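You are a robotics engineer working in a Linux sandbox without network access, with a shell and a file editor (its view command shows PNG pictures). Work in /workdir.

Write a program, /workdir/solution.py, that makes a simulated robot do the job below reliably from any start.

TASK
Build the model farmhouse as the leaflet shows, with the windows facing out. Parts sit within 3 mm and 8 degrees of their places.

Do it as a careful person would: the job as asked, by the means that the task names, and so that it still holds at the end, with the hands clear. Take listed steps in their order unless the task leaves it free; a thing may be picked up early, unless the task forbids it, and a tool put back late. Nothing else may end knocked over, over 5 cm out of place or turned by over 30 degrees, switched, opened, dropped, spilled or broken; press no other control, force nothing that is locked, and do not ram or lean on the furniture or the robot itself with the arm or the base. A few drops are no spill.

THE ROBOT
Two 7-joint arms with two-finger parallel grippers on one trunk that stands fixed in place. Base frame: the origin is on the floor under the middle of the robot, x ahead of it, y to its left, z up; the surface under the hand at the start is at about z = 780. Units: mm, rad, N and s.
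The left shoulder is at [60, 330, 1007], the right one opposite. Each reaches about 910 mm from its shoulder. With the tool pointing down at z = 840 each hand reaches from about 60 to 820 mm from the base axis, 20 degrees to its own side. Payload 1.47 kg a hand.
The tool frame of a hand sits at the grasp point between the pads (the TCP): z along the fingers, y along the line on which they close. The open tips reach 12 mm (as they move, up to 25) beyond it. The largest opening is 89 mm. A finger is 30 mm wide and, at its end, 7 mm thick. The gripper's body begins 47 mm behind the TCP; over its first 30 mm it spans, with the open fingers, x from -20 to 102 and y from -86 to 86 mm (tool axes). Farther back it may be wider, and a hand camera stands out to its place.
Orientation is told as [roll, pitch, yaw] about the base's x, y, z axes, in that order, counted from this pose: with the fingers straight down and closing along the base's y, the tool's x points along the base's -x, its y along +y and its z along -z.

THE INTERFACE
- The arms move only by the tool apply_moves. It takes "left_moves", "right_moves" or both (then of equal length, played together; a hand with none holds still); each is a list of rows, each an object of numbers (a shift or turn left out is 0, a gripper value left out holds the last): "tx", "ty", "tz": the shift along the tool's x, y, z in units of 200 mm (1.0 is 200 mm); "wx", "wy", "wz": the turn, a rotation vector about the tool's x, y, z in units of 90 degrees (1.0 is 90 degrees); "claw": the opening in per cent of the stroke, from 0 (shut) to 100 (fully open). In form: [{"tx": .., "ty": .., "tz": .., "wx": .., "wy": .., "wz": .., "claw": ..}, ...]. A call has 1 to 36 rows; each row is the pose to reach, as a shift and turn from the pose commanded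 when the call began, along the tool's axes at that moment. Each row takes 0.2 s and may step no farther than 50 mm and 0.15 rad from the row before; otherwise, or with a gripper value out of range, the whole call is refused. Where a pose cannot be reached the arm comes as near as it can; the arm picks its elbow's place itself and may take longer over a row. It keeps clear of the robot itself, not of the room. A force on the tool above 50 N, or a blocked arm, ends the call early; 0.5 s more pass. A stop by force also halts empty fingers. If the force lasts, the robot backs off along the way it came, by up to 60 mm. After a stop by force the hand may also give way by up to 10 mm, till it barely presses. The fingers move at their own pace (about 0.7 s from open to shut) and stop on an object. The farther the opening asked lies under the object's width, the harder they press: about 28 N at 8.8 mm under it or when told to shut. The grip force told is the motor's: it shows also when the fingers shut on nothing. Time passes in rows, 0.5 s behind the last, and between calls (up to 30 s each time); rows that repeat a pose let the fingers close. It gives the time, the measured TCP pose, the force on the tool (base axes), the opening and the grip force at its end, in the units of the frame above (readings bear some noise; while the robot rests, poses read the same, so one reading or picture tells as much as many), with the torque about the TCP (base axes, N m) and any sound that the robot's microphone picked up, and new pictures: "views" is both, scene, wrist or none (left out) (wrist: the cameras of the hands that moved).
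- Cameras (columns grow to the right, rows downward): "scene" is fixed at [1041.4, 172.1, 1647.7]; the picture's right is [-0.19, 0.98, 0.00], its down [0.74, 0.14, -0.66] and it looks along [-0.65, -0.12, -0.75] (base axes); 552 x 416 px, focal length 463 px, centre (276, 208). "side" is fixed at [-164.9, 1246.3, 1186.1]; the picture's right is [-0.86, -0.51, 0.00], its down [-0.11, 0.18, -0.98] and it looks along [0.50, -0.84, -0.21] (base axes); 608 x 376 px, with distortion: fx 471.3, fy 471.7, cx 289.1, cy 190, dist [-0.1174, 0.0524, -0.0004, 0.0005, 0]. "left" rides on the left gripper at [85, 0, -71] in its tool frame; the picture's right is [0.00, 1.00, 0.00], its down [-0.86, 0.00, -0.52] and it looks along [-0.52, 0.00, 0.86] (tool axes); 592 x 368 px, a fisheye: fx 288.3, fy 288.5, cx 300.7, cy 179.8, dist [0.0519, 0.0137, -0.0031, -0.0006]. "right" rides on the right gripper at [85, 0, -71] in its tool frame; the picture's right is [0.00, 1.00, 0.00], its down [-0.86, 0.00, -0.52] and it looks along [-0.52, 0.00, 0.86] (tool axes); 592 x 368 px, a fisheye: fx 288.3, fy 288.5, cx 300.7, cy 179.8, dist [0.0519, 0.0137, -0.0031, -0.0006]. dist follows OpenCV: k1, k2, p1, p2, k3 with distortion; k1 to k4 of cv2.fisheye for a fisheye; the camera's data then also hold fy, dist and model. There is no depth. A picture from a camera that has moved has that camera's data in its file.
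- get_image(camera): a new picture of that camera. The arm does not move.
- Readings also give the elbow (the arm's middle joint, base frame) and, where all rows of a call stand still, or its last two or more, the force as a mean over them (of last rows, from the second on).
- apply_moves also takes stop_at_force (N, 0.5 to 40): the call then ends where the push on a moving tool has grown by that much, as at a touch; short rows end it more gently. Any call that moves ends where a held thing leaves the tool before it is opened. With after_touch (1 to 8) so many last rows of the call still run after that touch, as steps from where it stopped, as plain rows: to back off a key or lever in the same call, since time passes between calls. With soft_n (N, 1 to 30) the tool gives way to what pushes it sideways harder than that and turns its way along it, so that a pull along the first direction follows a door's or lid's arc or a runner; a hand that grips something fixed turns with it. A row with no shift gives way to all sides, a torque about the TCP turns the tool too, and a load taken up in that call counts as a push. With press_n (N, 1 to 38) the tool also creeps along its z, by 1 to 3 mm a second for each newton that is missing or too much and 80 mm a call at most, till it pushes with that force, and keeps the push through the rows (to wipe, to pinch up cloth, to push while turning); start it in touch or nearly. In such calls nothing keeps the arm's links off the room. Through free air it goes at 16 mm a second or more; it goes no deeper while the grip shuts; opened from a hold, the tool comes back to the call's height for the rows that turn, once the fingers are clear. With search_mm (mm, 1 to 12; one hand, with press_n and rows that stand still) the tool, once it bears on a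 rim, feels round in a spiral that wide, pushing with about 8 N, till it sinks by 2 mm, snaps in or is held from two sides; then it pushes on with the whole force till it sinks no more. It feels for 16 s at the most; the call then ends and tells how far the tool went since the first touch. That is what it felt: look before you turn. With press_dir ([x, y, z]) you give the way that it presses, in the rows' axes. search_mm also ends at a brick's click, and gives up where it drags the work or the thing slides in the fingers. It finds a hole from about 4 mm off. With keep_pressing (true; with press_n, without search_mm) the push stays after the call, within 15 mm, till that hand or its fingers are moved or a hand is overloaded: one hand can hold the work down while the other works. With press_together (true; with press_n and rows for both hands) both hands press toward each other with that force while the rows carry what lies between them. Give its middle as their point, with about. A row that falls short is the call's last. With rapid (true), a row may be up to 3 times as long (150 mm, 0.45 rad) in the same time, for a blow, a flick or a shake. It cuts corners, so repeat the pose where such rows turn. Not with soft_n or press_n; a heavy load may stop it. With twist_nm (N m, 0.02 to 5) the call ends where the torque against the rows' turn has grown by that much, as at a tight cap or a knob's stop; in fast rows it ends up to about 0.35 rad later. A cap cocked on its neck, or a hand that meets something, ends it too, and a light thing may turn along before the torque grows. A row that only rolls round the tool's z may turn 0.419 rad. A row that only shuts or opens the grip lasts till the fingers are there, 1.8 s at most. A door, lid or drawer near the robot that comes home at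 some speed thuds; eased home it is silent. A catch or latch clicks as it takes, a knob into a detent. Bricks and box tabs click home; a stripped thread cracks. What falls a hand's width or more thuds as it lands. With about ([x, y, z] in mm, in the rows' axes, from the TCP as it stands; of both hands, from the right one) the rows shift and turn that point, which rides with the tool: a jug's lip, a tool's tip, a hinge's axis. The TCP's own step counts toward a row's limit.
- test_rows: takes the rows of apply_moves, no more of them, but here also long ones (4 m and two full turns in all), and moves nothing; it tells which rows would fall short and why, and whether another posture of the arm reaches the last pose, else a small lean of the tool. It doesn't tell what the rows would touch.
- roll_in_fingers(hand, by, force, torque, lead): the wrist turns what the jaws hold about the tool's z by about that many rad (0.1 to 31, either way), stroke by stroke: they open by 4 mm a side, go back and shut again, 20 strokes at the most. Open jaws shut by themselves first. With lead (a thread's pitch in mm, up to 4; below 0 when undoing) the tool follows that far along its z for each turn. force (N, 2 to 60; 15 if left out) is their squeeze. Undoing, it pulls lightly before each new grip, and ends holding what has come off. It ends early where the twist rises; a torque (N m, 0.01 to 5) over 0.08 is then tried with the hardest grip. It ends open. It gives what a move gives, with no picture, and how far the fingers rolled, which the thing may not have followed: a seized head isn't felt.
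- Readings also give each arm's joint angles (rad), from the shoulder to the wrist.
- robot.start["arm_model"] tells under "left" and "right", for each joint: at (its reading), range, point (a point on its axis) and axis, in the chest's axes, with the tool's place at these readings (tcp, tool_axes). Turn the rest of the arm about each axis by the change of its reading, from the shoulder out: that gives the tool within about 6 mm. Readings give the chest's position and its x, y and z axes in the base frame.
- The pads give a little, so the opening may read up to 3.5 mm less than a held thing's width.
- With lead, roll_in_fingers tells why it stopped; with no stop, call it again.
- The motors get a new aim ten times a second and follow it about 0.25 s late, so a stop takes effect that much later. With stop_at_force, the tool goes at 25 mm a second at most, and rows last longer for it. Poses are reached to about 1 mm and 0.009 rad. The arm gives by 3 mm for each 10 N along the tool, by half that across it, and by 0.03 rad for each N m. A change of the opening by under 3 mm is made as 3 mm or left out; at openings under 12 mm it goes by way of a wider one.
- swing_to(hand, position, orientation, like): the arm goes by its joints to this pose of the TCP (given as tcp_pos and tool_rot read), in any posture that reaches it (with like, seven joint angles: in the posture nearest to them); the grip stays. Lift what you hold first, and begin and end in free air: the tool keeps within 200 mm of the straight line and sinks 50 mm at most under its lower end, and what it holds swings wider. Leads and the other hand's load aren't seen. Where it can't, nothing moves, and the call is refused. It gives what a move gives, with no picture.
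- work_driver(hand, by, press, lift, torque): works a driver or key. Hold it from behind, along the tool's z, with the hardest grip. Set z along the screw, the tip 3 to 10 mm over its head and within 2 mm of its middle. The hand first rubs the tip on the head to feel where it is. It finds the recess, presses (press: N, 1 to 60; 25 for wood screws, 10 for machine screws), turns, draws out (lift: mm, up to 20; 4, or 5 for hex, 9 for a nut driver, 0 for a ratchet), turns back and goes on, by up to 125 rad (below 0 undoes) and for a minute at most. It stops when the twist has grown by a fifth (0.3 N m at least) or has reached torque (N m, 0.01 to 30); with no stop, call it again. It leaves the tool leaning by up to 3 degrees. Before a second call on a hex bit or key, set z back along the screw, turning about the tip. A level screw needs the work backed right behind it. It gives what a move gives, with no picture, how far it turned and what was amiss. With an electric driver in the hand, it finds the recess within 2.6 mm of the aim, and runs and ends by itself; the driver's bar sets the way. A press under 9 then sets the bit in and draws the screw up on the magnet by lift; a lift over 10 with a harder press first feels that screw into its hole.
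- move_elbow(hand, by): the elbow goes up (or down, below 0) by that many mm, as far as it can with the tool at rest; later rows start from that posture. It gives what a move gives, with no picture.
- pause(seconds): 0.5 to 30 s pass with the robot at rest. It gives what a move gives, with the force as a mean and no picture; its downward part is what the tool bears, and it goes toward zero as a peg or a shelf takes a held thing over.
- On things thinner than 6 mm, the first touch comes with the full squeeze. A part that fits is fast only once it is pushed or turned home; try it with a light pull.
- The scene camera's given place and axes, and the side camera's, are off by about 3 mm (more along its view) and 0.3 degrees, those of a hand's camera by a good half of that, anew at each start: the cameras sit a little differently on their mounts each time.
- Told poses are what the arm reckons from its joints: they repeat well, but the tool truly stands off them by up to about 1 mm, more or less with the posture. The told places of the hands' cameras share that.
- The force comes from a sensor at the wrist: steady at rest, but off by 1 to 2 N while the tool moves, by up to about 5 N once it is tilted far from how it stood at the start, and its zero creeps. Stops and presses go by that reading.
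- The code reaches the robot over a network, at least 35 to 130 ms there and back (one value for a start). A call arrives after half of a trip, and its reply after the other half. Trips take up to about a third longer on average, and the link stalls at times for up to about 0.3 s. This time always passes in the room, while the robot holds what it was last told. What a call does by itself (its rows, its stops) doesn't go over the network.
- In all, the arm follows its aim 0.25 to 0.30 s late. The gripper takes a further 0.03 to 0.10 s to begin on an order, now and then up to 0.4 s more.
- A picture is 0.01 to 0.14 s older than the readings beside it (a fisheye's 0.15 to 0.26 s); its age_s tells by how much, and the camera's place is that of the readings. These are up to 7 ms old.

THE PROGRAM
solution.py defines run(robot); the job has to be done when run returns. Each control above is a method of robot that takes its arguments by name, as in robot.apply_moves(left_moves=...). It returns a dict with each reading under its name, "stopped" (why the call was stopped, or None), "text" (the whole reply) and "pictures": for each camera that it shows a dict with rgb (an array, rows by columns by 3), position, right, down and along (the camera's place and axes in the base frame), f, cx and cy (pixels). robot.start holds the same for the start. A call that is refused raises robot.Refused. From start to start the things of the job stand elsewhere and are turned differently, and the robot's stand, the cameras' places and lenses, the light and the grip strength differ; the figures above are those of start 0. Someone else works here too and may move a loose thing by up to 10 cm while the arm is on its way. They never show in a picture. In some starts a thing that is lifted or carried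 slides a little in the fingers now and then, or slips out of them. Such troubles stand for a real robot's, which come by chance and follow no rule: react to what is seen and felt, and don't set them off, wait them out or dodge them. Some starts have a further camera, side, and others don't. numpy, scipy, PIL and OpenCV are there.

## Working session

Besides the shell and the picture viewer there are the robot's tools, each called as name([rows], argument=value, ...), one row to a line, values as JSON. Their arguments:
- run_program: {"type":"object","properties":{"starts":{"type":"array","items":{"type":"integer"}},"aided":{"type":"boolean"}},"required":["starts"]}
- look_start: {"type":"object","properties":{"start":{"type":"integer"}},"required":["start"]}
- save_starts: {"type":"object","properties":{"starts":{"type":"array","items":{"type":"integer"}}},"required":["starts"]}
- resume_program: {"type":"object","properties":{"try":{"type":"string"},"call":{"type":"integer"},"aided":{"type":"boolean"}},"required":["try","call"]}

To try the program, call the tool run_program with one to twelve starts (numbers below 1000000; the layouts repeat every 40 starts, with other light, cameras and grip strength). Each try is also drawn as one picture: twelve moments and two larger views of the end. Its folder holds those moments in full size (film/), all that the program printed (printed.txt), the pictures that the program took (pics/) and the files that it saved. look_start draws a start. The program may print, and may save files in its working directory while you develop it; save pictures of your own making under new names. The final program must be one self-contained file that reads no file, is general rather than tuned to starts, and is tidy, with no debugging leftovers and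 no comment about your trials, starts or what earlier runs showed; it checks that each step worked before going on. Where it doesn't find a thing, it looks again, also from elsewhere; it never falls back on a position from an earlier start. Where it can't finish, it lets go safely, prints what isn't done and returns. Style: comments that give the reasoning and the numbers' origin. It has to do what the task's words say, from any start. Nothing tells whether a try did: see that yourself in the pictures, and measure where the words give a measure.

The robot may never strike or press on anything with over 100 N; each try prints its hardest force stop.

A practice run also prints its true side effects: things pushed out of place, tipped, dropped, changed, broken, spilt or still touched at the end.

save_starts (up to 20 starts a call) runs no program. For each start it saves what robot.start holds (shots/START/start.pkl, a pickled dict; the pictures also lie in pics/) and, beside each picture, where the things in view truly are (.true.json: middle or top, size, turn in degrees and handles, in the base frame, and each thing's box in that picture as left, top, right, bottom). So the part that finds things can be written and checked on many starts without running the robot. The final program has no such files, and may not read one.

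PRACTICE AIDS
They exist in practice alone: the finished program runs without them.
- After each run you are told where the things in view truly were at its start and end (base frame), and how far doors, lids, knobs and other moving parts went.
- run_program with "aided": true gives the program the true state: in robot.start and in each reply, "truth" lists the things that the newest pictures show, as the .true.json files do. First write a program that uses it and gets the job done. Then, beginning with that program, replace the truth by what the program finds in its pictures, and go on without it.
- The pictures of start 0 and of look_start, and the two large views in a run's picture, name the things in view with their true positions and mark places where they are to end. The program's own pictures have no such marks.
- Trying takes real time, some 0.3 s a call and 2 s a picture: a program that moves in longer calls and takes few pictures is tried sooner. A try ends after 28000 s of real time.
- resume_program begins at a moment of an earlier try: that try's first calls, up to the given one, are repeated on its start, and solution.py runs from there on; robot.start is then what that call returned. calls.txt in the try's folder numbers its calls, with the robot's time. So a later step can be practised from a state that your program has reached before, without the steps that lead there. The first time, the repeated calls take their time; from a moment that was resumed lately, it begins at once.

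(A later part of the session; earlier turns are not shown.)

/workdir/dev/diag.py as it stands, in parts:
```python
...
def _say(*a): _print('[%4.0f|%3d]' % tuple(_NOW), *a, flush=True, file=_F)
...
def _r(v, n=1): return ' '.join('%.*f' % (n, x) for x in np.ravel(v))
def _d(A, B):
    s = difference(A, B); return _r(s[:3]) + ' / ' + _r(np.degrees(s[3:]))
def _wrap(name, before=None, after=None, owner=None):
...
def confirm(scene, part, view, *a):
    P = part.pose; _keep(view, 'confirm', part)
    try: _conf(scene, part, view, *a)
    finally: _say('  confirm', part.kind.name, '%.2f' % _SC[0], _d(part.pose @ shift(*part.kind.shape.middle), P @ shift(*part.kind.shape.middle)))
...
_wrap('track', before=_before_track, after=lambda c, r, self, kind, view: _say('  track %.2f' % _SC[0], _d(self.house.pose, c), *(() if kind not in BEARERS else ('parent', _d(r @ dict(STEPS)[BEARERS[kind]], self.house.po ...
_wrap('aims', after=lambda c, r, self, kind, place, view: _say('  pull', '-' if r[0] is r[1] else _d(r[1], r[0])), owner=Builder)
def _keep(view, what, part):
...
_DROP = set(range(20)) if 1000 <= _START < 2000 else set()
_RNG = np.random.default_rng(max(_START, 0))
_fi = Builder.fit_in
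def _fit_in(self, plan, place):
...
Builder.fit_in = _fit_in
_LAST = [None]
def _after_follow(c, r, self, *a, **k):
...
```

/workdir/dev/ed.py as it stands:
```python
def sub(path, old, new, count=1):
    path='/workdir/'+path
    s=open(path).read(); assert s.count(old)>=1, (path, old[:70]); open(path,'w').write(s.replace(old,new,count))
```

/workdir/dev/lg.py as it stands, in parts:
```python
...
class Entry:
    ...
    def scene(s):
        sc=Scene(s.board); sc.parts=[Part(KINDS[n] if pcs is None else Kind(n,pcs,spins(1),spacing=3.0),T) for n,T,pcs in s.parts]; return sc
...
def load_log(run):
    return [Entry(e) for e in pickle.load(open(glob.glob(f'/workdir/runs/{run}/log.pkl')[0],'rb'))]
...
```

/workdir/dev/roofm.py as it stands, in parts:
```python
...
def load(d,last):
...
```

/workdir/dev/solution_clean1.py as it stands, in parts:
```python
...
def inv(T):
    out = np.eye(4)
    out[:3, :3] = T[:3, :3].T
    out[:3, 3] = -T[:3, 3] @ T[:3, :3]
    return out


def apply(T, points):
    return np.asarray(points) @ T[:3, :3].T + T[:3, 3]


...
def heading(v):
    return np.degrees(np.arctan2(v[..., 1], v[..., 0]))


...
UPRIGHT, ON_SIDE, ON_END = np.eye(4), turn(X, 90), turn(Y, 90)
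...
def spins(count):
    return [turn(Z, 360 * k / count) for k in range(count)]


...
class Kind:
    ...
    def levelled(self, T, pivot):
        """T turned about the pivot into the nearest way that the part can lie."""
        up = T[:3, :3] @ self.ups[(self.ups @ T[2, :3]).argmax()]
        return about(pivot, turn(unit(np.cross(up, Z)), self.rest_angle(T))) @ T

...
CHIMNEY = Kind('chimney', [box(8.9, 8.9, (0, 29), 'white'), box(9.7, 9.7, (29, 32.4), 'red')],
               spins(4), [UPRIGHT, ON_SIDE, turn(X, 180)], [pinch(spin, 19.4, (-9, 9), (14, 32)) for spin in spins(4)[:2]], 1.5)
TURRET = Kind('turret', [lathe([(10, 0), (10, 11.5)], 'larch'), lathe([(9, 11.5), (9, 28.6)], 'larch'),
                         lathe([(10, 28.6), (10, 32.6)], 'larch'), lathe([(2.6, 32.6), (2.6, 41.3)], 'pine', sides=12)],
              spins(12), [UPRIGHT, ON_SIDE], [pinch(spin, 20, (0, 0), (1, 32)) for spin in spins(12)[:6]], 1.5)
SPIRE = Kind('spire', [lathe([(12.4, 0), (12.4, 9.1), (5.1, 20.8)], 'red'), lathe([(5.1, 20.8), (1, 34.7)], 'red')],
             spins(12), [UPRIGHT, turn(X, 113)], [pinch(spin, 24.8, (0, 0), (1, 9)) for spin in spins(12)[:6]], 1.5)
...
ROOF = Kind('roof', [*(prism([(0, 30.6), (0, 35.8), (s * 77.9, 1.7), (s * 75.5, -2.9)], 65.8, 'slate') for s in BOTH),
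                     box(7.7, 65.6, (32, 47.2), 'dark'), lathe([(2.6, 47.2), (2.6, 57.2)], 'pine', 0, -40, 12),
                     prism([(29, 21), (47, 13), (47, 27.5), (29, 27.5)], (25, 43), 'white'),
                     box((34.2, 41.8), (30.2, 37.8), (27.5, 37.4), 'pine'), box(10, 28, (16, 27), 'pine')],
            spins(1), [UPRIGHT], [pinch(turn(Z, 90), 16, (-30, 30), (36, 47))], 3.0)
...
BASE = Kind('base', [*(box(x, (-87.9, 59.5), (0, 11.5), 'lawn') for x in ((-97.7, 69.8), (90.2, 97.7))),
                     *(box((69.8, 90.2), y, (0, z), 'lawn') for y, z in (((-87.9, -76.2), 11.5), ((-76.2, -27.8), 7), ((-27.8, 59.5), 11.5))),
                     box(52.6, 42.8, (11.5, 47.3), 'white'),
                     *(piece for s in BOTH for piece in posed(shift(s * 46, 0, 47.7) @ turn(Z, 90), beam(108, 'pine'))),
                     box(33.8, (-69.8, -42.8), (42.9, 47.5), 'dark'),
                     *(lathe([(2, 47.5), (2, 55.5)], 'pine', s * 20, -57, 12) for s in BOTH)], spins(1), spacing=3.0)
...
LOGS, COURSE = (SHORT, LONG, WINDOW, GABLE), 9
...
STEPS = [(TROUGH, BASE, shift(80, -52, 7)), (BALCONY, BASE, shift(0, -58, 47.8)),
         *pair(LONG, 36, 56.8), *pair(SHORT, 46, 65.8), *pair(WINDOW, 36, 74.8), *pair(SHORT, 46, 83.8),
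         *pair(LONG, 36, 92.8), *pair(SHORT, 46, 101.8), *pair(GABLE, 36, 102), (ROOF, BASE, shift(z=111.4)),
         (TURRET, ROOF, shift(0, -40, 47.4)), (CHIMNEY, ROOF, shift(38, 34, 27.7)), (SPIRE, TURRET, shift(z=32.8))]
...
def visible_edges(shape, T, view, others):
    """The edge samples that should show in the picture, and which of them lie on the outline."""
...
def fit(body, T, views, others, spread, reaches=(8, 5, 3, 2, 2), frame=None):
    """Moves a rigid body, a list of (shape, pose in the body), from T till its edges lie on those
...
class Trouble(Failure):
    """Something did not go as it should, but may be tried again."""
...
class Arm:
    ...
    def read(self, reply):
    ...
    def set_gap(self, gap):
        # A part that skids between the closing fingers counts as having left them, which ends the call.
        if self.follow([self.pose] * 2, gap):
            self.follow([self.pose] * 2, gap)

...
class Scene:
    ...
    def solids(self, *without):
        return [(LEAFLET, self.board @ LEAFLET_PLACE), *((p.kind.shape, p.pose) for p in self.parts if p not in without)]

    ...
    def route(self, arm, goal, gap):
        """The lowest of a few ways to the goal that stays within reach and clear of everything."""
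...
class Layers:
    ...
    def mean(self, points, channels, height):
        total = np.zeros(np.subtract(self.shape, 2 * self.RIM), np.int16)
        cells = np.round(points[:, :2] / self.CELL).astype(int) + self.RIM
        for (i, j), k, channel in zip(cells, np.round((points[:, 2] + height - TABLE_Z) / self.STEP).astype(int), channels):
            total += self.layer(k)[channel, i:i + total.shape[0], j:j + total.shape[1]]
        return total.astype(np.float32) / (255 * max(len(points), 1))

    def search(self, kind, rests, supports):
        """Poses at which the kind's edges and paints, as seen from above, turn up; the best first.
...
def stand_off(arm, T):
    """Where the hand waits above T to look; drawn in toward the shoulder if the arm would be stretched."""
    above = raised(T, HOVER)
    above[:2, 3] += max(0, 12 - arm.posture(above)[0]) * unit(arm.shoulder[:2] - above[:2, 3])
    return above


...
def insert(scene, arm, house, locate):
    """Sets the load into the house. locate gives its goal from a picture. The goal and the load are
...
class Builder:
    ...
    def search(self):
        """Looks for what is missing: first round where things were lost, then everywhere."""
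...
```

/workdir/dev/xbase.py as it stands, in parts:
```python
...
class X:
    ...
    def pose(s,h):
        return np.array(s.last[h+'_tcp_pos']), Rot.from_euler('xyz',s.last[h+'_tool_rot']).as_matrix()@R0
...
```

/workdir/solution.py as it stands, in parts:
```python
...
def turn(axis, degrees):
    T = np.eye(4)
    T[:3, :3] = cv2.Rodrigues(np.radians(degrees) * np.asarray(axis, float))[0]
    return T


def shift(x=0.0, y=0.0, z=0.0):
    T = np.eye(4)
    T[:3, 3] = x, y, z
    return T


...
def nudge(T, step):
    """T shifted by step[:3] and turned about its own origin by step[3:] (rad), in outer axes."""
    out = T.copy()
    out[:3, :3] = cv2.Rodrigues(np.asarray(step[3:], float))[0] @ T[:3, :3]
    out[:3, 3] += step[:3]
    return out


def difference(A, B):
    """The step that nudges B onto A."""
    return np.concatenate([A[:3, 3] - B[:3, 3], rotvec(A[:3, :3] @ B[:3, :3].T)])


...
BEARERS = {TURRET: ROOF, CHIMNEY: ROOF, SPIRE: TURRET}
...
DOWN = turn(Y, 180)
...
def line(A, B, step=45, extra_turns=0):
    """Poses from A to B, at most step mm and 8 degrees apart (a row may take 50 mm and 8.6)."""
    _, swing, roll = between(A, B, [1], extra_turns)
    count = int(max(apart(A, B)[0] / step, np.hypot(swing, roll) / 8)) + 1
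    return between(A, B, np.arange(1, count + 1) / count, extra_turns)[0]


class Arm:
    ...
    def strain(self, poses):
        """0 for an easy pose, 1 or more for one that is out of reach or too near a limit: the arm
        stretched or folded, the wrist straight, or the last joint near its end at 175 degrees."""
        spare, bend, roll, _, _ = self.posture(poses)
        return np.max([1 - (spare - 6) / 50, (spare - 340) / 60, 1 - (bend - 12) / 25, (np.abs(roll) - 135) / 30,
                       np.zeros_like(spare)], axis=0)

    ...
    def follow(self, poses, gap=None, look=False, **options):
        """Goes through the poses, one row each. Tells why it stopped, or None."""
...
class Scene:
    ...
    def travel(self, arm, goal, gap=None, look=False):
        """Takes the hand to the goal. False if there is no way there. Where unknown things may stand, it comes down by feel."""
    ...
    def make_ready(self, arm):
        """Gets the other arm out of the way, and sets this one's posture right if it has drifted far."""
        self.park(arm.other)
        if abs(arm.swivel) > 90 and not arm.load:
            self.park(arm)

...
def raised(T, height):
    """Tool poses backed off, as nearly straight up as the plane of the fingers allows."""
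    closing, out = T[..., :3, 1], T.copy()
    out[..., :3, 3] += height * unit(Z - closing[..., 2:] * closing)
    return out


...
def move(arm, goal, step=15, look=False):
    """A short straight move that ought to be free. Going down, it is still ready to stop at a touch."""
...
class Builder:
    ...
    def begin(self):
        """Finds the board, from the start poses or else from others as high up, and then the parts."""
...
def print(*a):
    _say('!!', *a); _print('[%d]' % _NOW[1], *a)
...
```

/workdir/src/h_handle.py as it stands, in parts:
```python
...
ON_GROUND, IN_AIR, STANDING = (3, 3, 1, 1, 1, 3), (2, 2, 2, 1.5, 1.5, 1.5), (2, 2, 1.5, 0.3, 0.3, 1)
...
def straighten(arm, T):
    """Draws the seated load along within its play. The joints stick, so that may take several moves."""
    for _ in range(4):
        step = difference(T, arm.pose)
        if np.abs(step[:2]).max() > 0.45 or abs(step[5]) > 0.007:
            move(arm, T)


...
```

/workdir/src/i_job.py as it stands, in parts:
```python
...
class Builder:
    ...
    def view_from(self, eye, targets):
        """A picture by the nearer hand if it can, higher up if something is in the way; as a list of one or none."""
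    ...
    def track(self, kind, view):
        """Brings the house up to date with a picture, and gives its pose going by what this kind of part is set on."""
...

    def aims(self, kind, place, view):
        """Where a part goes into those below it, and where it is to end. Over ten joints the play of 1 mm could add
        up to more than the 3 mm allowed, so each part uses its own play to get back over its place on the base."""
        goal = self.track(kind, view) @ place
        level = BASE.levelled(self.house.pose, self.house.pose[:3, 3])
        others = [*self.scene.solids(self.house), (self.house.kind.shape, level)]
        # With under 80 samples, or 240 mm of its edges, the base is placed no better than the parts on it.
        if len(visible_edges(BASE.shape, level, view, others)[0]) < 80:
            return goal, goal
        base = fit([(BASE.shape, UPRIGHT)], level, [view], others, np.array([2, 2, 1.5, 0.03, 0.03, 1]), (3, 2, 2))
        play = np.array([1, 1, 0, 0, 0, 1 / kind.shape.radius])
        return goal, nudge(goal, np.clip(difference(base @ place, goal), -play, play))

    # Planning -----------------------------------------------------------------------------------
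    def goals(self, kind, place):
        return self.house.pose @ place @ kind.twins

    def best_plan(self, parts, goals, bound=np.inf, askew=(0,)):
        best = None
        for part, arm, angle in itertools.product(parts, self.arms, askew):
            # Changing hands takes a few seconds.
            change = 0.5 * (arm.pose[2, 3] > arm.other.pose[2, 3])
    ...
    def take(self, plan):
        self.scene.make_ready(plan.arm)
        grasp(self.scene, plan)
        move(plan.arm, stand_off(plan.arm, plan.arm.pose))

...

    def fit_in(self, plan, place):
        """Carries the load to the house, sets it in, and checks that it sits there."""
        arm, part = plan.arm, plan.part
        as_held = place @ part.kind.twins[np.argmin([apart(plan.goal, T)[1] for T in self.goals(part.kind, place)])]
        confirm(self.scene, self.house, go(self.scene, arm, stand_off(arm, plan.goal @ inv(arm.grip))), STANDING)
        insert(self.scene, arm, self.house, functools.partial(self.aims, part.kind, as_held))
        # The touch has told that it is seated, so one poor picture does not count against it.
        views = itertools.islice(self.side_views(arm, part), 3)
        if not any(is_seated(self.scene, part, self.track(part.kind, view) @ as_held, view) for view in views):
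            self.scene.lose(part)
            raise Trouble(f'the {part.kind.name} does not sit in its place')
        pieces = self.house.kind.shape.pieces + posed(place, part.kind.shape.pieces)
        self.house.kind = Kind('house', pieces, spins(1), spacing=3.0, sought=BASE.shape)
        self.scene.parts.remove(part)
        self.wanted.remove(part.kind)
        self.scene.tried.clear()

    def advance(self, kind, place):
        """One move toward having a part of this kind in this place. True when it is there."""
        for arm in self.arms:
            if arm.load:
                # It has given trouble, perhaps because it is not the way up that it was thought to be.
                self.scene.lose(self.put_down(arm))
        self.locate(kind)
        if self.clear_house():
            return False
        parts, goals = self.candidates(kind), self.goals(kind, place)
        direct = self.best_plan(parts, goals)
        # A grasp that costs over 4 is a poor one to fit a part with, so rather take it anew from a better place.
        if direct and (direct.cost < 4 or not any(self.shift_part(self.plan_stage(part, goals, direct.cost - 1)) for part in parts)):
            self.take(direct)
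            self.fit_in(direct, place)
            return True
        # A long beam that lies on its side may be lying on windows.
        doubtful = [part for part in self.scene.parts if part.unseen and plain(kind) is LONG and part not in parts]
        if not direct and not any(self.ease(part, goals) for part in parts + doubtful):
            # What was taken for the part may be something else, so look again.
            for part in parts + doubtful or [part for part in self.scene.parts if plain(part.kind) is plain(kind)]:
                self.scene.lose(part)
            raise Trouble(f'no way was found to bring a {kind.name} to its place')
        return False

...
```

```bash
cd /workdir && cp dev/solution_clean1.py solution.py && cat > dev/tring.py <<'EOF'
import sys; sys.path.insert(0,'/workdir/dev')
from lg import *
place=dict(STEPS); top=(ROOF,TURRET,CHIMNEY,SPIRE)
def est(es,kinds,H,house,spb):
    good=[]
    for e in es:
        v=Entry(e.e).view
        oth=[(house.kind.shape,H)]
        if len(visible_edges(BASE.shape,H,v,oth)[0])<80: continue
        B=fit([(BASE.shape,UPRIGHT)],H,[v],oth,np.array(spb),(5,4,3,2,2))
        v.pose=H@inv(B)@v.pose; good.append(v)
    out={}
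    for k in kinds:
        oth=[(q.shape,H@place[q]) for q in top if q is not k]
        T=fit([(k.shape,UPRIGHT)],H@place[k],good,oth,np.array([2,2,1,0.5,0.5,1]),(5,4,3,2,2))
        out[k]=(inv(H)@T@inv(place[k])@place[TURRET if k is ROOF else SPIRE])[:2,3]-place[SPIRE][:2,3]
    return out,len(good)
res=collections.defaultdict(list)
for run in sys.argv[1:]:
    L=[e for e in load_log(run) if e.what=='ring']; house=L[0].part; H=BASE.levelled(house.pose,house.pose[:3,3])
    eye=np.array([apply(inv(H),e.pose[:3,3]) for e in L]); az=np.round(heading(eye)/30).astype(int)%12; hi=eye[:,2]>290
    ref,_=est(L,(ROOF,TURRET),H,house,(3,3,2,.15,.15,.7))
    print(run,{k.name:v.round(1) for k,v in ref.items()},flush=True)
    for name,spb in (('free',(3,3,2,.15,.15,.7)),('level',(2,2,1.5,.03,.03,1))):
      for level in (True,False):
        for n,step in ((4,3),(3,4),(6,2)):
            for a0 in range(step):
                es=[e for e,a,h in zip(L,az,hi) if h==level and a%step==a0]
                if len(es)<2: continue
                r,m=est(es,(ROOF,TURRET),H,house,spb)
                res[name,level,n,a0 if n==4 else 0].append([*(r[ROOF]-ref[ROOF]),*(r[TURRET]-ref[TURRET]),m])
for k,v in sorted(res.items()):
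    v=np.array(v); print(k,len(v),'rms',np.sqrt((v[:,:4]**2).mean(0)).round(2),'max',np.abs(v[:,:4]).max(0).round(1),'views',v[:,4].mean().round(1))
EOF
time python dev/tring.py 039_start{32,37,39,30,33,34,35,38}
python - <<'EOF'
import re,glob,numpy as np,collections
r=collections.defaultdict(list)
for f in glob.glob('/workdir/runs/039_start*/diag.txt'):
    for l in open(f):
        m=re.search(r'straight (\d+) (.*) -> (.*) F (.*)',l)
        if m:
            a=[float(x) for x in m[3].replace('/','').split()]; F=[float(x) for x in m[4].split()]
            r[int(m[1])].append(a+F)
for n,v in sorted(r.items()):
    v=np.array(v); print(n,len(v),'rms',np.sqrt((v**2).mean(0)).round(2),'max',np.abs(v).max(0).round(1))
EOF
```

```text
039_start32 {'roof': array([-0.1,  0.3]), 'turret': array([-0.2,  0.4])}
039_start37 {'roof': array([-0.3, -0.5]), 'turret': array([-0.6, -0.5])}
039_start39 {'roof': array([-1.2, -1.5]), 'turret': array([-0.5, -0.8])}
039_start30 {'roof': array([-0. , -0.6]), 'turret': array([ 0.3, -0.1])}
039_start33 {'roof': array([0.5, 0.7]), 'turret': array([1. , 0.9])}
039_start34 {'roof': array([-0.5, -1.2]), 'turret': array([ 0.1, -1.1])}
039_start35 {'roof': array([-1.6, -0.6]), 'turret': array([-1.8, -1. ])}
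039_start38 {'roof': array([-0.2, -1.2]), 'turret': array([-0.1, -1.9])}
('free', False, 3, 0) 32 rms [0.51 0.43 0.78 1.06] max [1.5 1.3 1.9 2.5] views 2.3
('free', False, 4, 0) 8 rms [0.21 0.2  0.15 1.04] max [0.4 0.4 0.3 2.5] views 3.0
('free', False, 4, 1) 8 rms [0.46 0.38 0.88 0.89] max [1.2 1.  1.5 1.4] views 3.1
('free', False, 4, 2) 8 rms [0.43 0.33 0.99 1.18] max [0.9 0.8 1.5 1.9] views 3.1
('free', False, 6, 0) 16 rms [0.26 0.2  0.32 0.99] max [0.7 0.4 0.9 2.5] views 4.6
('free', True, 3, 0) 32 rms [0.23 0.35 0.45 0.48] max [0.5 1.1 1.  1. ] views 3.0
('free', True, 4, 0) 8 rms [0.17 0.22 0.2  0.33] max [0.3 0.3 0.4 0.6] views 4.0
('free', True, 4, 1) 8 rms [0.22 0.19 0.23 0.17] max [0.4 0.4 0.4 0.3] views 4.0
('free', True, 4, 2) 8 rms [0.16 0.29 0.31 0.47] max [0.3 0.6 0.8 0.9] views 4.0
('free', True, 6, 0) 16 rms [0.15 0.29 0.13 0.26] max [0.4 0.9 0.3 0.5] views 6.0
('level', False, 3, 0) 32 rms [0.5  0.36 0.81 1.06] max [1.4 1.2 1.9 2.4] views 2.3
('level', False, 4, 0) 8 rms [0.27 0.2  0.22 1.05] max [0.4 0.3 0.3 2.4] views 3.0
('level', False, 4, 1) 8 rms [0.29 0.24 0.93 0.86] max [0.6 0.4 1.5 1.3] views 3.1
('level', False, 4, 2) 8 rms [0.49 0.32 1.09 1.19] max [1.  0.6 2.  1.8] views 3.1
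('level', False, 6, 0) 16 rms [0.3  0.19 0.35 1.  ] max [0.8 0.4 0.9 2.4] views 4.6
('level', True, 3, 0) 32 rms [0.23 0.38 0.49 0.52] max [0.6 1.1 1.  1.3] views 3.0
('level', True, 4, 0) 8 rms [0.17 0.21 0.21 0.34] max [0.3 0.3 0.4 0.6] views 4.0
('level', True, 4, 1) 8 rms [0.22 0.2  0.26 0.2 ] max [0.5 0.4 0.5 0.3] views 4.0
('level', True, 4, 2) 8 rms [0.19 0.35 0.31 0.42] max [0.3 0.8 0.8 0.9] views 4.0
('level', True, 6, 0) 16 rms [0.14 0.33 0.16 0.27] max [0.4 1.1 0.4 0.5] views 6.0
0 51 rms [0.25 0.25 0.5  0.18 0.2  0.2  0.37 0.39 0.62] max [0.4 0.4 0.5 0.4 0.5 0.4 1.1 0.9 1.5]
1 47 rms [0.24 0.25 0.45 0.19 0.18 0.19 0.49 0.53 0.56] max [0.4 0.4 0.8 0.4 0.4 0.4 1.4 1.2 1.2]
2 27 rms [0.28 0.27 0.48 0.23 0.17 0.18 0.46 0.34 0.46] max [0.4 0.4 0.8 0.5 0.4 0.4 1.6 0.8 1.2]
3 7 rms [0.37 0.29 0.3  0.2  0.18 0.17 0.49 0.45 0.37] max [0.4 0.4 0.6 0.4 0.4 0.3 1.  1.  0.5]
4 28 rms [0.46 0.5  0.43 0.17 0.27 0.25 0.27 0.42 0.55] max [0.9 1.  0.8 0.4 0.6 0.4 0.6 0.9 1.6]
real	1m9.636s
user	2m11.711s
sys	0m1.630s
```

```bash
cd /workdir && cat > dev/t_straight.py <<'EOF'


def run(robot):
    import pickle
    cv2.setNumThreads(1)
    b = Builder(robot); b.begin()
    rng = np.random.default_rng(int(abs(robot.start['left_tcp_pos'][0]) * 10))
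    out = []
    for trial in range(10):
        arm = b.arms[trial // 5]
        b.scene.make_ready(arm)
        for _ in range(30):
            T = shift(rng.uniform(380, 560), rng.uniform(-150, 100), rng.uniform(960, 1020)) @ turn(Z, rng.choice([0, 90, 180, 270])) @ turn(Y, rng.choice([0, 0, 15, -15])) @ DOWN
            if arm.strain(T) < 0.6 and b.scene.travel(arm, raised(T, 40)): break
        for name, mask, gain in (('full', np.ones(6), 1), ('full.6', np.ones(6), 0.6), ('plane', np.array([1, 1, 0, 0, 0, 1]), 1), ('plane.6', np.array([1, 1, 0, 0, 0, 1]), 0.6), ('xy', np.array([1, 1, 0, 0, 0, 0]), 1), ('xy.6', np.array([1, 1, 0, 0, 0, 0]), 0.6)):
            move(arm, raised(T, 12), 5)
            arm.follow(line(arm.pose, T, 2))
            G = shift(*rng.uniform(-1.2, 1.2, 2), 0.5) @ T
            errs = [difference(G, arm.pose)]
            for _ in range(7):
                arm.follow([nudge(arm.pose, gain * mask * errs[-1])])
                errs.append(difference(G, arm.pose))
            out.append((name, np.array(errs)))
    pickle.dump(out, open('straight.pkl', 'wb'))
EOF
cat src/[a-z]_*.py dev/t_straight.py > solution.py && python -m py_compile solution.py && grep -n "def raised" -A6 solution.py
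```

```text
1242:def raised(T, height):
1243-    """Tool poses backed off, as nearly straight up as the plane of the fingers allows."""
1244-    closing, out = T[..., :3, 1], T.copy()
1245-    out[..., :3, 3] += height * unit(Z - closing[..., 2:] * closing)
1246-    return out
1247-
1248-
```

run_program(starts=[32,35,38,39])

```text
start 32: the program ran to its end; ended at 629 s after 564 calls; force stops 0; side effects: none; picture: runs/040_start32/film.png
truly, at the start (base frame, mm): farmhouse base middle [401.0, -50.0, 817.0], turned -90.0 degrees; model balcony middle [438.0, -263.0, 800.0], turned 27.0 degrees; model water trough middle [255.0, -75.0, 798.0], turned 31.0 degrees; long beam middle [312.0, 385.0, 798.0], turned 0.0 degrees; long beam middle [312.0, 344.0, 798.0], turned 0.0 degrees; short beam middle [312.0, 221.0, 798.0], turned 0.0 degrees; short beam middle [312.0, 180.0, 798.0], turned 0.0 degrees; window beam middle [421.0, 335.0, 798.0], turned -90.0 degrees; window beam middle [421.0, 170.0, 798.0], turned -90.0 degrees; short beam middle [312.0, 139.0, 798.0], turned 0.0 degrees; short beam middle [285.0, -204.0, 798.0], turned 176.0 degrees; long beam middle [312.0, 303.0, 798.0], turned 0.0 degrees; long beam middle [312.0, 262.0, 798.0], turned 0.0 degrees; short beam middle [484.0, 302.0, 798.0], turned -134.0 degrees; short beam middle [477.0, 185.0, 798.0], turned -80.0 degrees; model gable middle [265.0, -425.0, 809.0], turned -90.0 degrees
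truly, at the end (base frame, mm): farmhouse base middle [401.0, -50.0, 817.0], turned -90.0 degrees; model balcony middle [438.0, -263.0, 800.0], turned 27.0 degrees; model water trough middle [255.0, -75.0, 798.0], turned 31.0 degrees; long beam middle [312.0, 385.0, 798.0], turned 0.0 degrees; long beam middle [312.0, 344.0, 798.0], turned 0.0 degrees; short beam middle [312.0, 221.0, 798.0], turned 0.0 degrees; short beam middle [312.0, 180.0, 798.0], turned 0.0 degrees; window beam middle [421.0, 335.0, 798.0], turned -90.0 degrees; window beam middle [421.0, 170.0, 798.0], turned -90.0 degrees; short beam middle [312.0, 139.0, 798.0], turned 0.0 degrees; short beam middle [285.0, -204.0, 798.0], turned 176.0 degrees; long beam middle [312.0, 303.0, 798.0], turned 0.0 degrees; long beam middle [312.0, 262.0, 798.0], turned 0.0 degrees; short beam middle [484.0, 302.0, 798.0], turned -134.0 degrees; short beam middle [477.0, 185.0, 798.0], turned -80.0 degrees; model gable middle [265.0, -425.0, 809.0], turned -90.0 degrees

start 35: the program ran to its end; ended at 590 s after 564 calls; force stops 0; side effects: none; picture: runs/040_start35/film.png
truly, at the start (base frame, mm): farmhouse base middle [542.0, -47.0, 817.0], turned -90.0 degrees; model balcony middle [430.0, -302.0, 800.0], turned -60.0 degrees; model water trough middle [511.0, -229.0, 798.0], turned -94.0 degrees; long beam middle [452.0, 388.0, 798.0], turned 0.0 degrees; long beam middle [452.0, 347.0, 798.0], turned 0.0 degrees; short beam middle [394.0, 63.0, 798.0], turned 72.0 degrees; short beam middle [453.0, 183.0, 798.0], turned 0.0 degrees; window beam middle [571.0, 415.0, 798.0], turned 101.0 degrees; window beam middle [573.0, 257.0, 798.0], turned 91.0 degrees; short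 beam middle [453.0, 142.0, 798.0], turned 0.0 degrees; short beam middle [487.0, 87.0, 798.0], turned -175.0 degrees; long beam middle [452.0, 306.0, 798.0], turned 0.0 degrees; long beam middle [453.0, 265.0, 798.0], turned 0.0 degrees; short beam middle [479.0, 235.0, 798.0], turned -176.0 degrees; short beam middle [631.0, 206.0, 798.0], turned -123.0 degrees; model gable middle [406.0, -423.0, 809.0], turned -90.0 degrees
truly, at the end (base frame, mm): farmhouse base middle [542.0, -47.0, 817.0], turned -90.0 degrees; model balcony middle [430.0, -302.0, 800.0], turned -60.0 degrees; model water trough middle [511.0, -229.0, 798.0], turned -94.0 degrees; long beam middle [452.0, 388.0, 798.0], turned 0.0 degrees; long beam middle [452.0, 347.0, 798.0], turned 0.0 degrees; short beam middle [394.0, 63.0, 798.0], turned 72.0 degrees; short beam middle [453.0, 183.0, 798.0], turned 0.0 degrees; window beam middle [571.0, 415.0, 798.0], turned 101.0 degrees; window beam middle [573.0, 257.0, 798.0], turned 91.0 degrees; short beam middle [453.0, 142.0, 798.0], turned 0.0 degrees; short beam middle [487.0, 87.0, 798.0], turned -175.0 degrees; long beam middle [452.0, 306.0, 798.0], turned 0.0 degrees; long beam middle [453.0, 265.0, 798.0], turned 0.0 degrees; short beam middle [479.0, 235.0, 798.0], turned -176.0 degrees; short beam middle [631.0, 206.0, 798.0], turned -123.0 degrees; model gable middle [406.0, -423.0, 809.0], turned -90.0 degrees

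start 38: the program ran to its end; ended at 589 s after 565 calls; force stops 0; side effects: none; picture: runs/040_start38/film.png
truly, at the start (base frame, mm): farmhouse base middle [551.0, 0.0, 817.0], turned -90.0 degrees; model balcony middle [411.0, -61.0, 800.0], turned 6.0 degrees; model water trough middle [502.0, -496.0, 789.0], turned -89.0 degrees; long beam middle [462.0, 435.0, 798.0], turned 0.0 degrees; long beam middle [462.0, 394.0, 798.0], turned 0.0 degrees; short beam middle [462.0, 271.0, 798.0], turned 0.0 degrees; short beam middle [651.0, 397.0, 798.0], turned -92.0 degrees; window beam middle [567.0, 433.0, 798.0], turned 74.0 degrees; window beam middle [571.0, 220.0, 798.0], turned -90.0 degrees; short beam middle [453.0, 144.0, 798.0], turned -169.0 degrees; short beam middle [390.0, 58.0, 798.0], turned 84.0 degrees; long beam middle [462.0, 353.0, 798.0], turned 0.0 degrees; long beam middle [462.0, 312.0, 798.0], turned 0.0 degrees; short beam middle [620.0, 385.0, 798.0], turned -90.0 degrees; short beam middle [664.0, 248.0, 796.0], turned -154.0 degrees; model gable middle [497.0, -323.0, 809.0], turned -90.0 degrees
truly, at the end (base frame, mm): farmhouse base middle [551.0, 0.0, 817.0], turned -90.0 degrees; model balcony middle [411.0, -61.0, 800.0], turned 6.0 degrees; model water trough middle [502.0, -496.0, 789.0], turned -89.0 degrees; long beam middle [462.0, 435.0, 798.0], turned 0.0 degrees; long beam middle [462.0, 394.0, 798.0], turned 0.0 degrees; short beam middle [462.0, 271.0, 798.0], turned 0.0 degrees; short beam middle [651.0, 397.0, 798.0], turned -92.0 degrees; window beam middle [567.0, 433.0, 798.0], turned 74.0 degrees; window beam middle [571.0, 220.0, 798.0], turned -90.0 degrees; short beam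 middle [453.0, 144.0, 798.0], turned -169.0 degrees; short beam middle [390.0, 58.0, 798.0], turned 84.0 degrees; long beam middle [462.0, 353.0, 798.0], turned 0.0 degrees; long beam middle [462.0, 312.0, 798.0], turned 0.0 degrees; short beam middle [620.0, 385.0, 798.0], turned -90.0 degrees; short beam middle [664.0, 248.0, 796.0], turned -154.0 degrees; model gable middle [497.0, -323.0, 809.0], turned -90.0 degrees

start 39: the program ran to its end; ended at 606 s after 564 calls; force stops 0; side effects: none; picture: runs/040_start39/film.png
truly, at the start (base frame, mm): farmhouse base middle [480.0, -143.0, 817.0], turned 172.0 degrees; model balcony middle [395.0, -374.0, 800.0], turned 1.0 degrees; model water trough middle [571.0, -269.0, 798.0], turned 121.0 degrees; long beam middle [412.0, 285.0, 798.0], turned 0.0 degrees; long beam middle [412.0, 244.0, 798.0], turned 0.0 degrees; short beam middle [412.0, 121.0, 798.0], turned 0.0 degrees; short beam middle [412.0, 80.0, 798.0], turned 0.0 degrees; window beam middle [521.0, 235.0, 798.0], turned -90.0 degrees; window beam middle [620.0, 223.0, 790.0], turned 95.0 degrees; short beam middle [514.0, 32.0, 798.0], turned -18.0 degrees; short beam middle [425.0, -22.0, 798.0], turned -176.0 degrees; long beam middle [412.0, 203.0, 798.0], turned 0.0 degrees; long beam middle [412.0, 162.0, 798.0], turned 0.0 degrees; short beam middle [555.0, 280.0, 798.0], turned 97.0 degrees; short beam middle [579.0, 105.0, 798.0], turned 22.0 degrees; model gable middle [365.0, -525.0, 809.0], turned -90.0 degrees
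truly, at the end (base frame, mm): farmhouse base middle [480.0, -143.0, 817.0], turned 172.0 degrees; model balcony middle [395.0, -374.0, 800.0], turned 1.0 degrees; model water trough middle [571.0, -269.0, 798.0], turned 121.0 degrees; long beam middle [412.0, 285.0, 798.0], turned 0.0 degrees; long beam middle [412.0, 244.0, 798.0], turned 0.0 degrees; short beam middle [412.0, 121.0, 798.0], turned 0.0 degrees; short beam middle [412.0, 80.0, 798.0], turned 0.0 degrees; window beam middle [521.0, 235.0, 798.0], turned -90.0 degrees; window beam middle [620.0, 223.0, 790.0], turned 95.0 degrees; short beam middle [514.0, 32.0, 798.0], turned -18.0 degrees; short beam middle [425.0, -22.0, 798.0], turned -176.0 degrees; long beam middle [412.0, 203.0, 798.0], turned 0.0 degrees; long beam middle [412.0, 162.0, 798.0], turned 0.0 degrees; short beam middle [555.0, 280.0, 798.0], turned 97.0 degrees; short beam middle [579.0, 105.0, 798.0], turned 22.0 degrees; model gable middle [365.0, -525.0, 809.0], turned -90.0 degrees
```

```bash
cd /workdir && cp dev/solution_clean1.py solution.py && python - <<'EOF'
import pickle,glob,numpy as np,collections
r=collections.defaultdict(list)
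for f in glob.glob('/workdir/runs/040_start*/straight.pkl'):
    for n,e in pickle.load(open(f,'rb')): r[n].append(e)
for n,v in r.items():
    v=np.array(v); d=np.abs(v[...,:2]).max(-1); yaw=np.abs(v[...,5])
    print(n,len(v),'rms by try',np.sqrt((v[...,:2]**2).mean((0,2))).round(2),'yaw',np.degrees(np.sqrt((yaw**2).mean(0))).round(2),'z',np.sqrt((v[...,2]**2).mean(0))[[1,4,7]].round(2))
    for th,ty in ((0.45,0.007),(0.35,0.007),(0.35,1)):
        ok=(d<th)&(yaw<ty); print('    th',th,ty,'done by try',np.maximum.accumulate(ok,1).mean(0).round(2))
EOF
```

```text
full 40 rms by try [0.75 0.38 0.4  0.46 0.41 0.45 0.45 0.39] yaw [0.18 0.19 0.23 0.23 0.21 0.18 0.21 0.2 ] z [0.44 0.46 0.37]
    th 0.45 0.007 done by try [0.2  0.57 0.72 0.78 0.92 0.95 0.95 0.95]
    th 0.35 0.007 done by try [0.15 0.38 0.5  0.52 0.65 0.68 0.7  0.78]
    th 0.35 1 done by try [0.15 0.4  0.52 0.55 0.65 0.68 0.7  0.78]
full.6 40 rms by try [0.76 0.52 0.41 0.36 0.35 0.42 0.38 0.42] yaw [0.19 0.18 0.16 0.18 0.19 0.19 0.19 0.21] z [0.42 0.46 0.54]
    th 0.45 0.007 done by try [0.1  0.35 0.62 0.8  0.82 0.85 0.85 0.9 ]
    th 0.35 0.007 done by try [0.08 0.22 0.48 0.6  0.65 0.68 0.7  0.75]
    th 0.35 1 done by try [0.08 0.22 0.48 0.62 0.68 0.68 0.7  0.75]
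plane 40 rms by try [0.88 0.4  0.44 0.47 0.48 0.45 0.43 0.44] yaw [0.16 0.16 0.22 0.19 0.2  0.19 0.17 0.19] z [0.73 0.72 0.69]
    th 0.45 0.007 done by try [0.08 0.52 0.57 0.65 0.72 0.85 0.88 0.88]
    th 0.35 0.007 done by try [0.05 0.35 0.45 0.5  0.52 0.57 0.57 0.6 ]
    th 0.35 1 done by try [0.05 0.35 0.48 0.52 0.57 0.62 0.62 0.65]
plane.6 40 rms by try [0.74 0.49 0.38 0.39 0.4  0.42 0.43 0.4 ] yaw [0.19 0.16 0.18 0.15 0.19 0.2  0.2  0.16] z [0.63 0.68 0.67]
    th 0.45 0.007 done by try [0.12 0.4  0.65 0.78 0.78 0.88 0.9  0.9 ]
    th 0.35 0.007 done by try [0.12 0.35 0.45 0.55 0.6  0.62 0.65 0.68]
    th 0.35 1 done by try [0.12 0.35 0.45 0.55 0.6  0.62 0.68 0.7 ]
xy 40 rms by try [0.78 0.49 0.41 0.44 0.49 0.44 0.41 0.46] yaw [0.22 0.23 0.24 0.25 0.24 0.24 0.24 0.24] z [0.56 0.59 0.64]
    th 0.45 0.007 done by try [0.1  0.42 0.68 0.7  0.72 0.78 0.8  0.8 ]
    th 0.35 0.007 done by try [0.02 0.15 0.32 0.48 0.55 0.65 0.68 0.7 ]
    th 0.35 1 done by try [0.02 0.22 0.4  0.55 0.65 0.75 0.78 0.8 ]
xy.6 40 rms by try [0.84 0.48 0.4  0.4  0.48 0.43 0.47 0.44] yaw [0.18 0.18 0.18 0.18 0.18 0.17 0.19 0.17] z [0.66 0.63 0.68]
    th 0.45 0.007 done by try [0.05 0.38 0.5  0.6  0.7  0.72 0.75 0.75]
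    th 0.35 0.007 done by try [0.02 0.28 0.42 0.45 0.5  0.5  0.55 0.55]
    th 0.35 1 done by try [0.02 0.28 0.42 0.45 0.5  0.52 0.57 0.6 ]
```

```bash
cd /workdir && cat > /tmp/e2.py <<'EOF'
import sys; sys.path.insert(0,'/workdir/dev')
from ed import sub
H='src/h_handle.py'; J='src/i_job.py'
sub(H,"""    for _ in range(4):
        step = difference(T, arm.pose)""","""    for _ in range(6):
        step = difference(T, arm.pose)""")
old=open('/workdir/'+J).read(); a=old.index("    def aims(self, kind, place, view):"); b=old.index("    # Planning ---")
new='''    def footing(self, view):
        """The house's pose going by the base alone; None if under 240 mm of that's edges show."""
        level = BASE.levelled(self.house.pose, self.house.pose[:3, 3])
        others = [*self.scene.solids(self.house), (self.house.kind.shape, level)]
        if len(visible_edges(BASE.shape, level, view, others)[0]) < 80:
            return None
        return fit([(BASE.shape, UPRIGHT)], level, [view], others, np.array([2, 2, 1.5, 0.03, 0.03, 1]), (3, 2, 2))

    def offset_of(self, kind):
        """How the roof or turret stands off its place, in the base's axes. So high above the base, one picture errs
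        by over 1 mm along its view. Four are taken all round, and each is put right by where it shows the base."""
        house, place, views = self.house.pose, dict(STEPS)[kind], []
        for spin in spins(4):
            for view in self.view_from(apply(house @ spin, [190, 0, 330]), apply(house, self.house.kind.shape.edge[::40])):
                confirm(self.scene, self.house, view, STANDING)
                base = self.footing(view)
                if base is not None:
                    view.pose = house @ inv(base) @ view.pose
                    views.append(view)
        if len(views) < 3:
            return UPRIGHT
        others = [(self.house.kind.shape, house)] if kind is TURRET else []
        return inv(house) @ fit([(kind.shape, UPRIGHT)], house @ place, views, others, np.array([2, 2, 1, 0.5, 0.5, 1])) @ inv(place)

    def aims(self, kind, place, offset, view):
        """Where a part goes into those below it, and where it is to end. Over ten joints the play of 1 mm could add
        up to more than the 3 mm allowed, so a part uses its own play to get back over its place on the base. For the
        walls that place is in the same picture; for a part on a pin it is known from the offset of the part below."""
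        located = self.track(kind, view)
        base = self.footing(view) if kind in LOGS else None
        goal, home = located @ place, (located @ inv(offset) if base is None else base) @ place
        play = np.array([1, 1, 0, 0, 0, 1 / kind.shape.radius])
        return goal, nudge(goal, np.clip(difference(home, goal), -play, play))

'''
new=new.replace("""        others = [(self.house.kind.shape, house)] if kind is TURRET else []
        return inv(house) @ fit([(kind.shape, UPRIGHT)], house @ place, views, others, np.array([2, 2, 1, 0.5, 0.5, 1])) @ inv(place)
""","""        T = fit([(kind.shape, UPRIGHT)], house @ place, views, [], np.array([2, 2, 1, 0.5, 0.5, 1]), (5, 4, 3, 2, 2))
        return inv(house) @ T @ inv(place)
""").replace("None if under 240 mm of that's edges show.","None if less than 240 mm of its edges (80 samples) show.")
open('/workdir/'+J,'w').write(old[:a]+new+old[b:])
old=open('/workdir/'+J).read(); a=old.index("    def fit_in(self, plan, place):"); print(old[a:a+900])
sub(J,'''        """Carries the load to the house, sets it in, and checks that it sits there."""
        arm, part = plan.arm, plan.part
''','''        """Carries the part to the house, sets it in, and checks that it sits there."""
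        arm, part = plan.arm, plan.part
        offset = self.offset_of(BEARERS[part.kind]) if part.kind in BEARERS else UPRIGHT
        self.take(plan)
''')
sub(J,"functools.partial(self.aims, part.kind, as_held))","functools.partial(self.aims, part.kind, as_held, offset))")
sub(J,"""            self.take(direct)
            self.fit_in(direct, place)
""","""            self.fit_in(direct, place)
""")
D='/workdir/dev/diag.py'; s=open(D).read()
s=s.replace("""_wrap('aims', after=lambda c, r, self, kind, place, view: _say('  pull', '-' if r[0] is r[1] else _d(r[1], r[0])), owner=Builder)""",
"""_wrap('aims', after=lambda c, r, self, kind, place, offset, view: _say('  pull', _d(r[1], r[0])), owner=Builder)
_wrap('offset_of', after=lambda c, r, self, kind: _say('OFFSET', kind.name, '-' if r is UPRIGHT else _d(r @ dict(STEPS)[kind] @ shift(*kind.shape.middle), dict(STEPS)[kind] @ shift(*kind.shape.middle))), owner=Builder)""")
a=s.index("_fi = Builder.fit_in"); b=s.index("_LAST = [None]")
s=s[:a]+'''_fi, _tk, _FIT = Builder.fit_in, Builder.take, [False]
def _fit_in(self, plan, place):
    _FIT[0] = True
    try: return _fi(self, plan, place)
    finally: _FIT[0] = False
def _take(self, plan):
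    _tk(self, plan)
    step = 20 - len(self.wanted); arm = plan.arm
    if _FIT[0] and step in _DROP and _RNG.random() < 0.5:
        _DROP.remove(step)
        poses = self.scene.route(arm, stand_off(arm, plan.goal @ inv(arm.grip)), arm.gap)
        if poses is not None:
            arm.follow(poses[:max(1, int(len(poses) * _RNG.uniform(0.4, 1.05)))])
            _say('!! FORCED DROP', plan.part.kind.name, _r(plan.part.middle, 0), 'house', _r(self.house.middle, 0))
            arm.set_gap(arm.width + 6); arm.set_gap(arm.width - 6)
            raise Trouble('dropped')
Builder.fit_in, Builder.take = _fit_in, _take
'''+s[b:]
open(D,'w').write(s)
EOF
python /tmp/e2.py && bash build.sh && python dev/lint.py && sed -n '/def fit_in/,/def back_off/p' solution.py; grep -n "^def refine" -A22 solution.py; cp dev/solution_clean1.py solution.py
echo; grep -E "!!|test_rows|GRASP|EASE" runs/039_start32/diag.txt | sed -n '1,200p' | awk -F'|' '{split($2,a,"]"); if (a[1]>=335 && a[1]<=352) print}' | cut -c1-260
```

```text
    def fit_in(self, plan, place):
        """Carries the load to the house, sets it in, and checks that it sits there."""
        arm, part = plan.arm, plan.part
        as_held = place @ part.kind.twins[np.argmin([apart(plan.goal, T)[1] for T in self.goals(part.kind, place)])]
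        confirm(self.scene, self.house, go(self.scene, arm, stand_off(arm, plan.goal @ inv(arm.grip))), STANDING)
        insert(self.scene, arm, self.house, functools.partial(self.aims, part.kind, as_held))
        # The touch has told that it is seated, so one poor picture does not count against it.
        views = itertools.islice(self.side_views(arm, part), 3)
        if not any(is_seated(self.scene, part, self.track(part.kind, view) @ as_held, view) for view in views):
            self.scene.lose(part)
            raise Trouble(f'the {part.kind.name} does not sit in its place')
        pieces = self.house.ki
2085 solution.py
longest line 153 | triple blanks 0
2056 print(trouble)
2069 print(trouble)
2083 print(f'Not done: {failure}. Still to be set in: {", ".join(kind.name for kind in builder.wanted)}.')
    def fit_in(self, plan, place):
        """Carries the part to the house, sets it in, and checks that it sits there."""
        arm, part = plan.arm, plan.part
        offset = self.offset_of(BEARERS[part.kind]) if part.kind in BEARERS else UPRIGHT
        self.take(plan)
        as_held = place @ part.kind.twins[np.argmin([apart(plan.goal, T)[1] for T in self.goals(part.kind, place)])]
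        confirm(self.scene, self.house, go(self.scene, arm, stand_off(arm, plan.goal @ inv(arm.grip))), STANDING)
        insert(self.scene, arm, self.house, functools.partial(self.aims, part.kind, as_held, offset))
        # The touch has told that it is seated, so one poor picture does not count against it.
        views = itertools.islice(self.side_views(arm, part), 3)
        if not any(is_seated(self.scene, part, self.track(part.kind, view) @ as_held, view) for view in views):
            self.scene.lose(part)
            raise Trouble(f'the {part.kind.name} does not sit in its place')
        pieces = self.house.kind.shape.pieces + posed(place, part.kind.shape.pieces)
        self.house.kind = Kind('house', pieces, spins(1), spacing=3.0, sought=BASE.shape)
        self.scene.parts.remove(part)
        self.wanted.remove(part.kind)
        self.scene.tried.clear()

    def advance(self, kind, place):
        """One move toward having a part of this kind in this place. True when it is there."""
        for arm in self.arms:
            if arm.load:
                # It has given trouble, perhaps because it is not the way up that it was thought to be.
                self.scene.lose(self.put_down(arm))
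        self.locate(kind)
        if self.clear_house():
            return False
        parts, goals = self.candidates(kind), self.goals(kind, place)
        direct = self.best_plan(parts, goals)
        # A grasp that costs over 4 is a poor one to fit a part with, so rather take it anew from a better place.
        if direct and (direct.cost < 4 or not any(self.shift_part(self.plan_stage(part, goals, direct.cost - 1)) for part in parts)):
            self.fit_in(direct, place)
            return True
        # A long beam that lies on its side may be lying on windows.
        doubtful = [part for part in self.scene.parts if part.unseen and plain(kind) is LONG and part not in parts]
        if not direct and not any(self.ease(part, goals) for part in parts + doubtful):
            # What was taken for the part may be something else, so look again.
            for part in parts + doubtful or [part for part in self.scene.parts if plain(part.kind) is plain(kind)]:
                self.scene.lose(part)
            raise Trouble(f'no way was found to bring a {kind.name} to its place')
        return False

    def back_off(self):
1083:def refine(kind, T, views, solids, spread=(4, 4, 3, 8, 8, 8), reaches=(6, 4, 3, 2, 2)):
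1084-    """The part fitted to the pictures from T on, and how well it then agrees with them."""
1085-    views, others = views_of(kind.shape, T, views), near(apply(T, kind.shape.middle), solids)
1086-    T = fit([(kind.shape, UPRIGHT)], T, views, others, np.array(spread), reaches)
1087-    return agreement(kind.shape, T, views, others), T
1088-
1089-
1090-def detect(scene, layers, kind, wanted, last_places, fallen, on_rim):
1091-    """The poses of up to so many parts of this kind. One that has fallen may lie or lean on other things.
1092-    With on_rim it looks for those that have tipped over the board's rim, which tilts a beam by 8 degrees."""
1093-    views, solids, tried = layers.views, scene.solids(), []
1094-    # A part that was left in the house may seem to reach a little into it.
1095-    fitted = [item for item in (refine(kind, T, views, solids) for T in last_places) if overlap(kind.shape, item[1], solids) < 0.4]
1096-    rests = propped(kind, [8]) if on_rim else [*kind.rests, *propped(kind, [14, 28, 42, 55] * fallen)]
1097-    for _, T in layers.search(kind, rests, supports(scene, layers.cells(), fallen)):
1098-        # Pine on the pine table shows so faintly that it may come after dozens of places on the board's rim.
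1099-        least = SURE if len(tried) < 12 + 5 * wanted + 30 * fallen else FOUND
1100-        if len(tried) >= 3 + 2 * wanted + 10 * fallen and len(best_apart(kind, fitted, least)) >= wanted or len(tried) >= 70:
1101-            break
1102-        # A beam of the house casts a ghost into many planes; no one place is to use up all the tries.
1103-        nearby = [U for U in tried if np.linalg.norm(T[:3, 3] - U[:3, 3]) < 30]
1104-        repeated = any((np.array(apart(kind.twin_near(T, U), U)) < ((6, 12) if fallen else (12, 20))).all() for U in nearby)
1105-        if not repeated and len(nearby) < 8 and overlap(kind.shape, T, solids) < 0.1:

[ 699|342] GRASP left gable at 265 -425 809 cost 3.7 gap 22 tilt 15/15 lean 0 tip 13 0 5 -> 451 -50 891 real 920
[ 714|348] !! the left arm has no way to where it is needed
[ 714|348] !! the left arm has no way to where it is needed
[ 714|348] !! the left arm has no way to where it is needed
[ 714|348] !! the left arm has no way to where it is needed
[ 714|348] !! the left arm has no way to where it is needed
[ 714|348] !! the left arm has no way to where it is needed
[ 714|348] !! the left arm has no way to where it is needed
```

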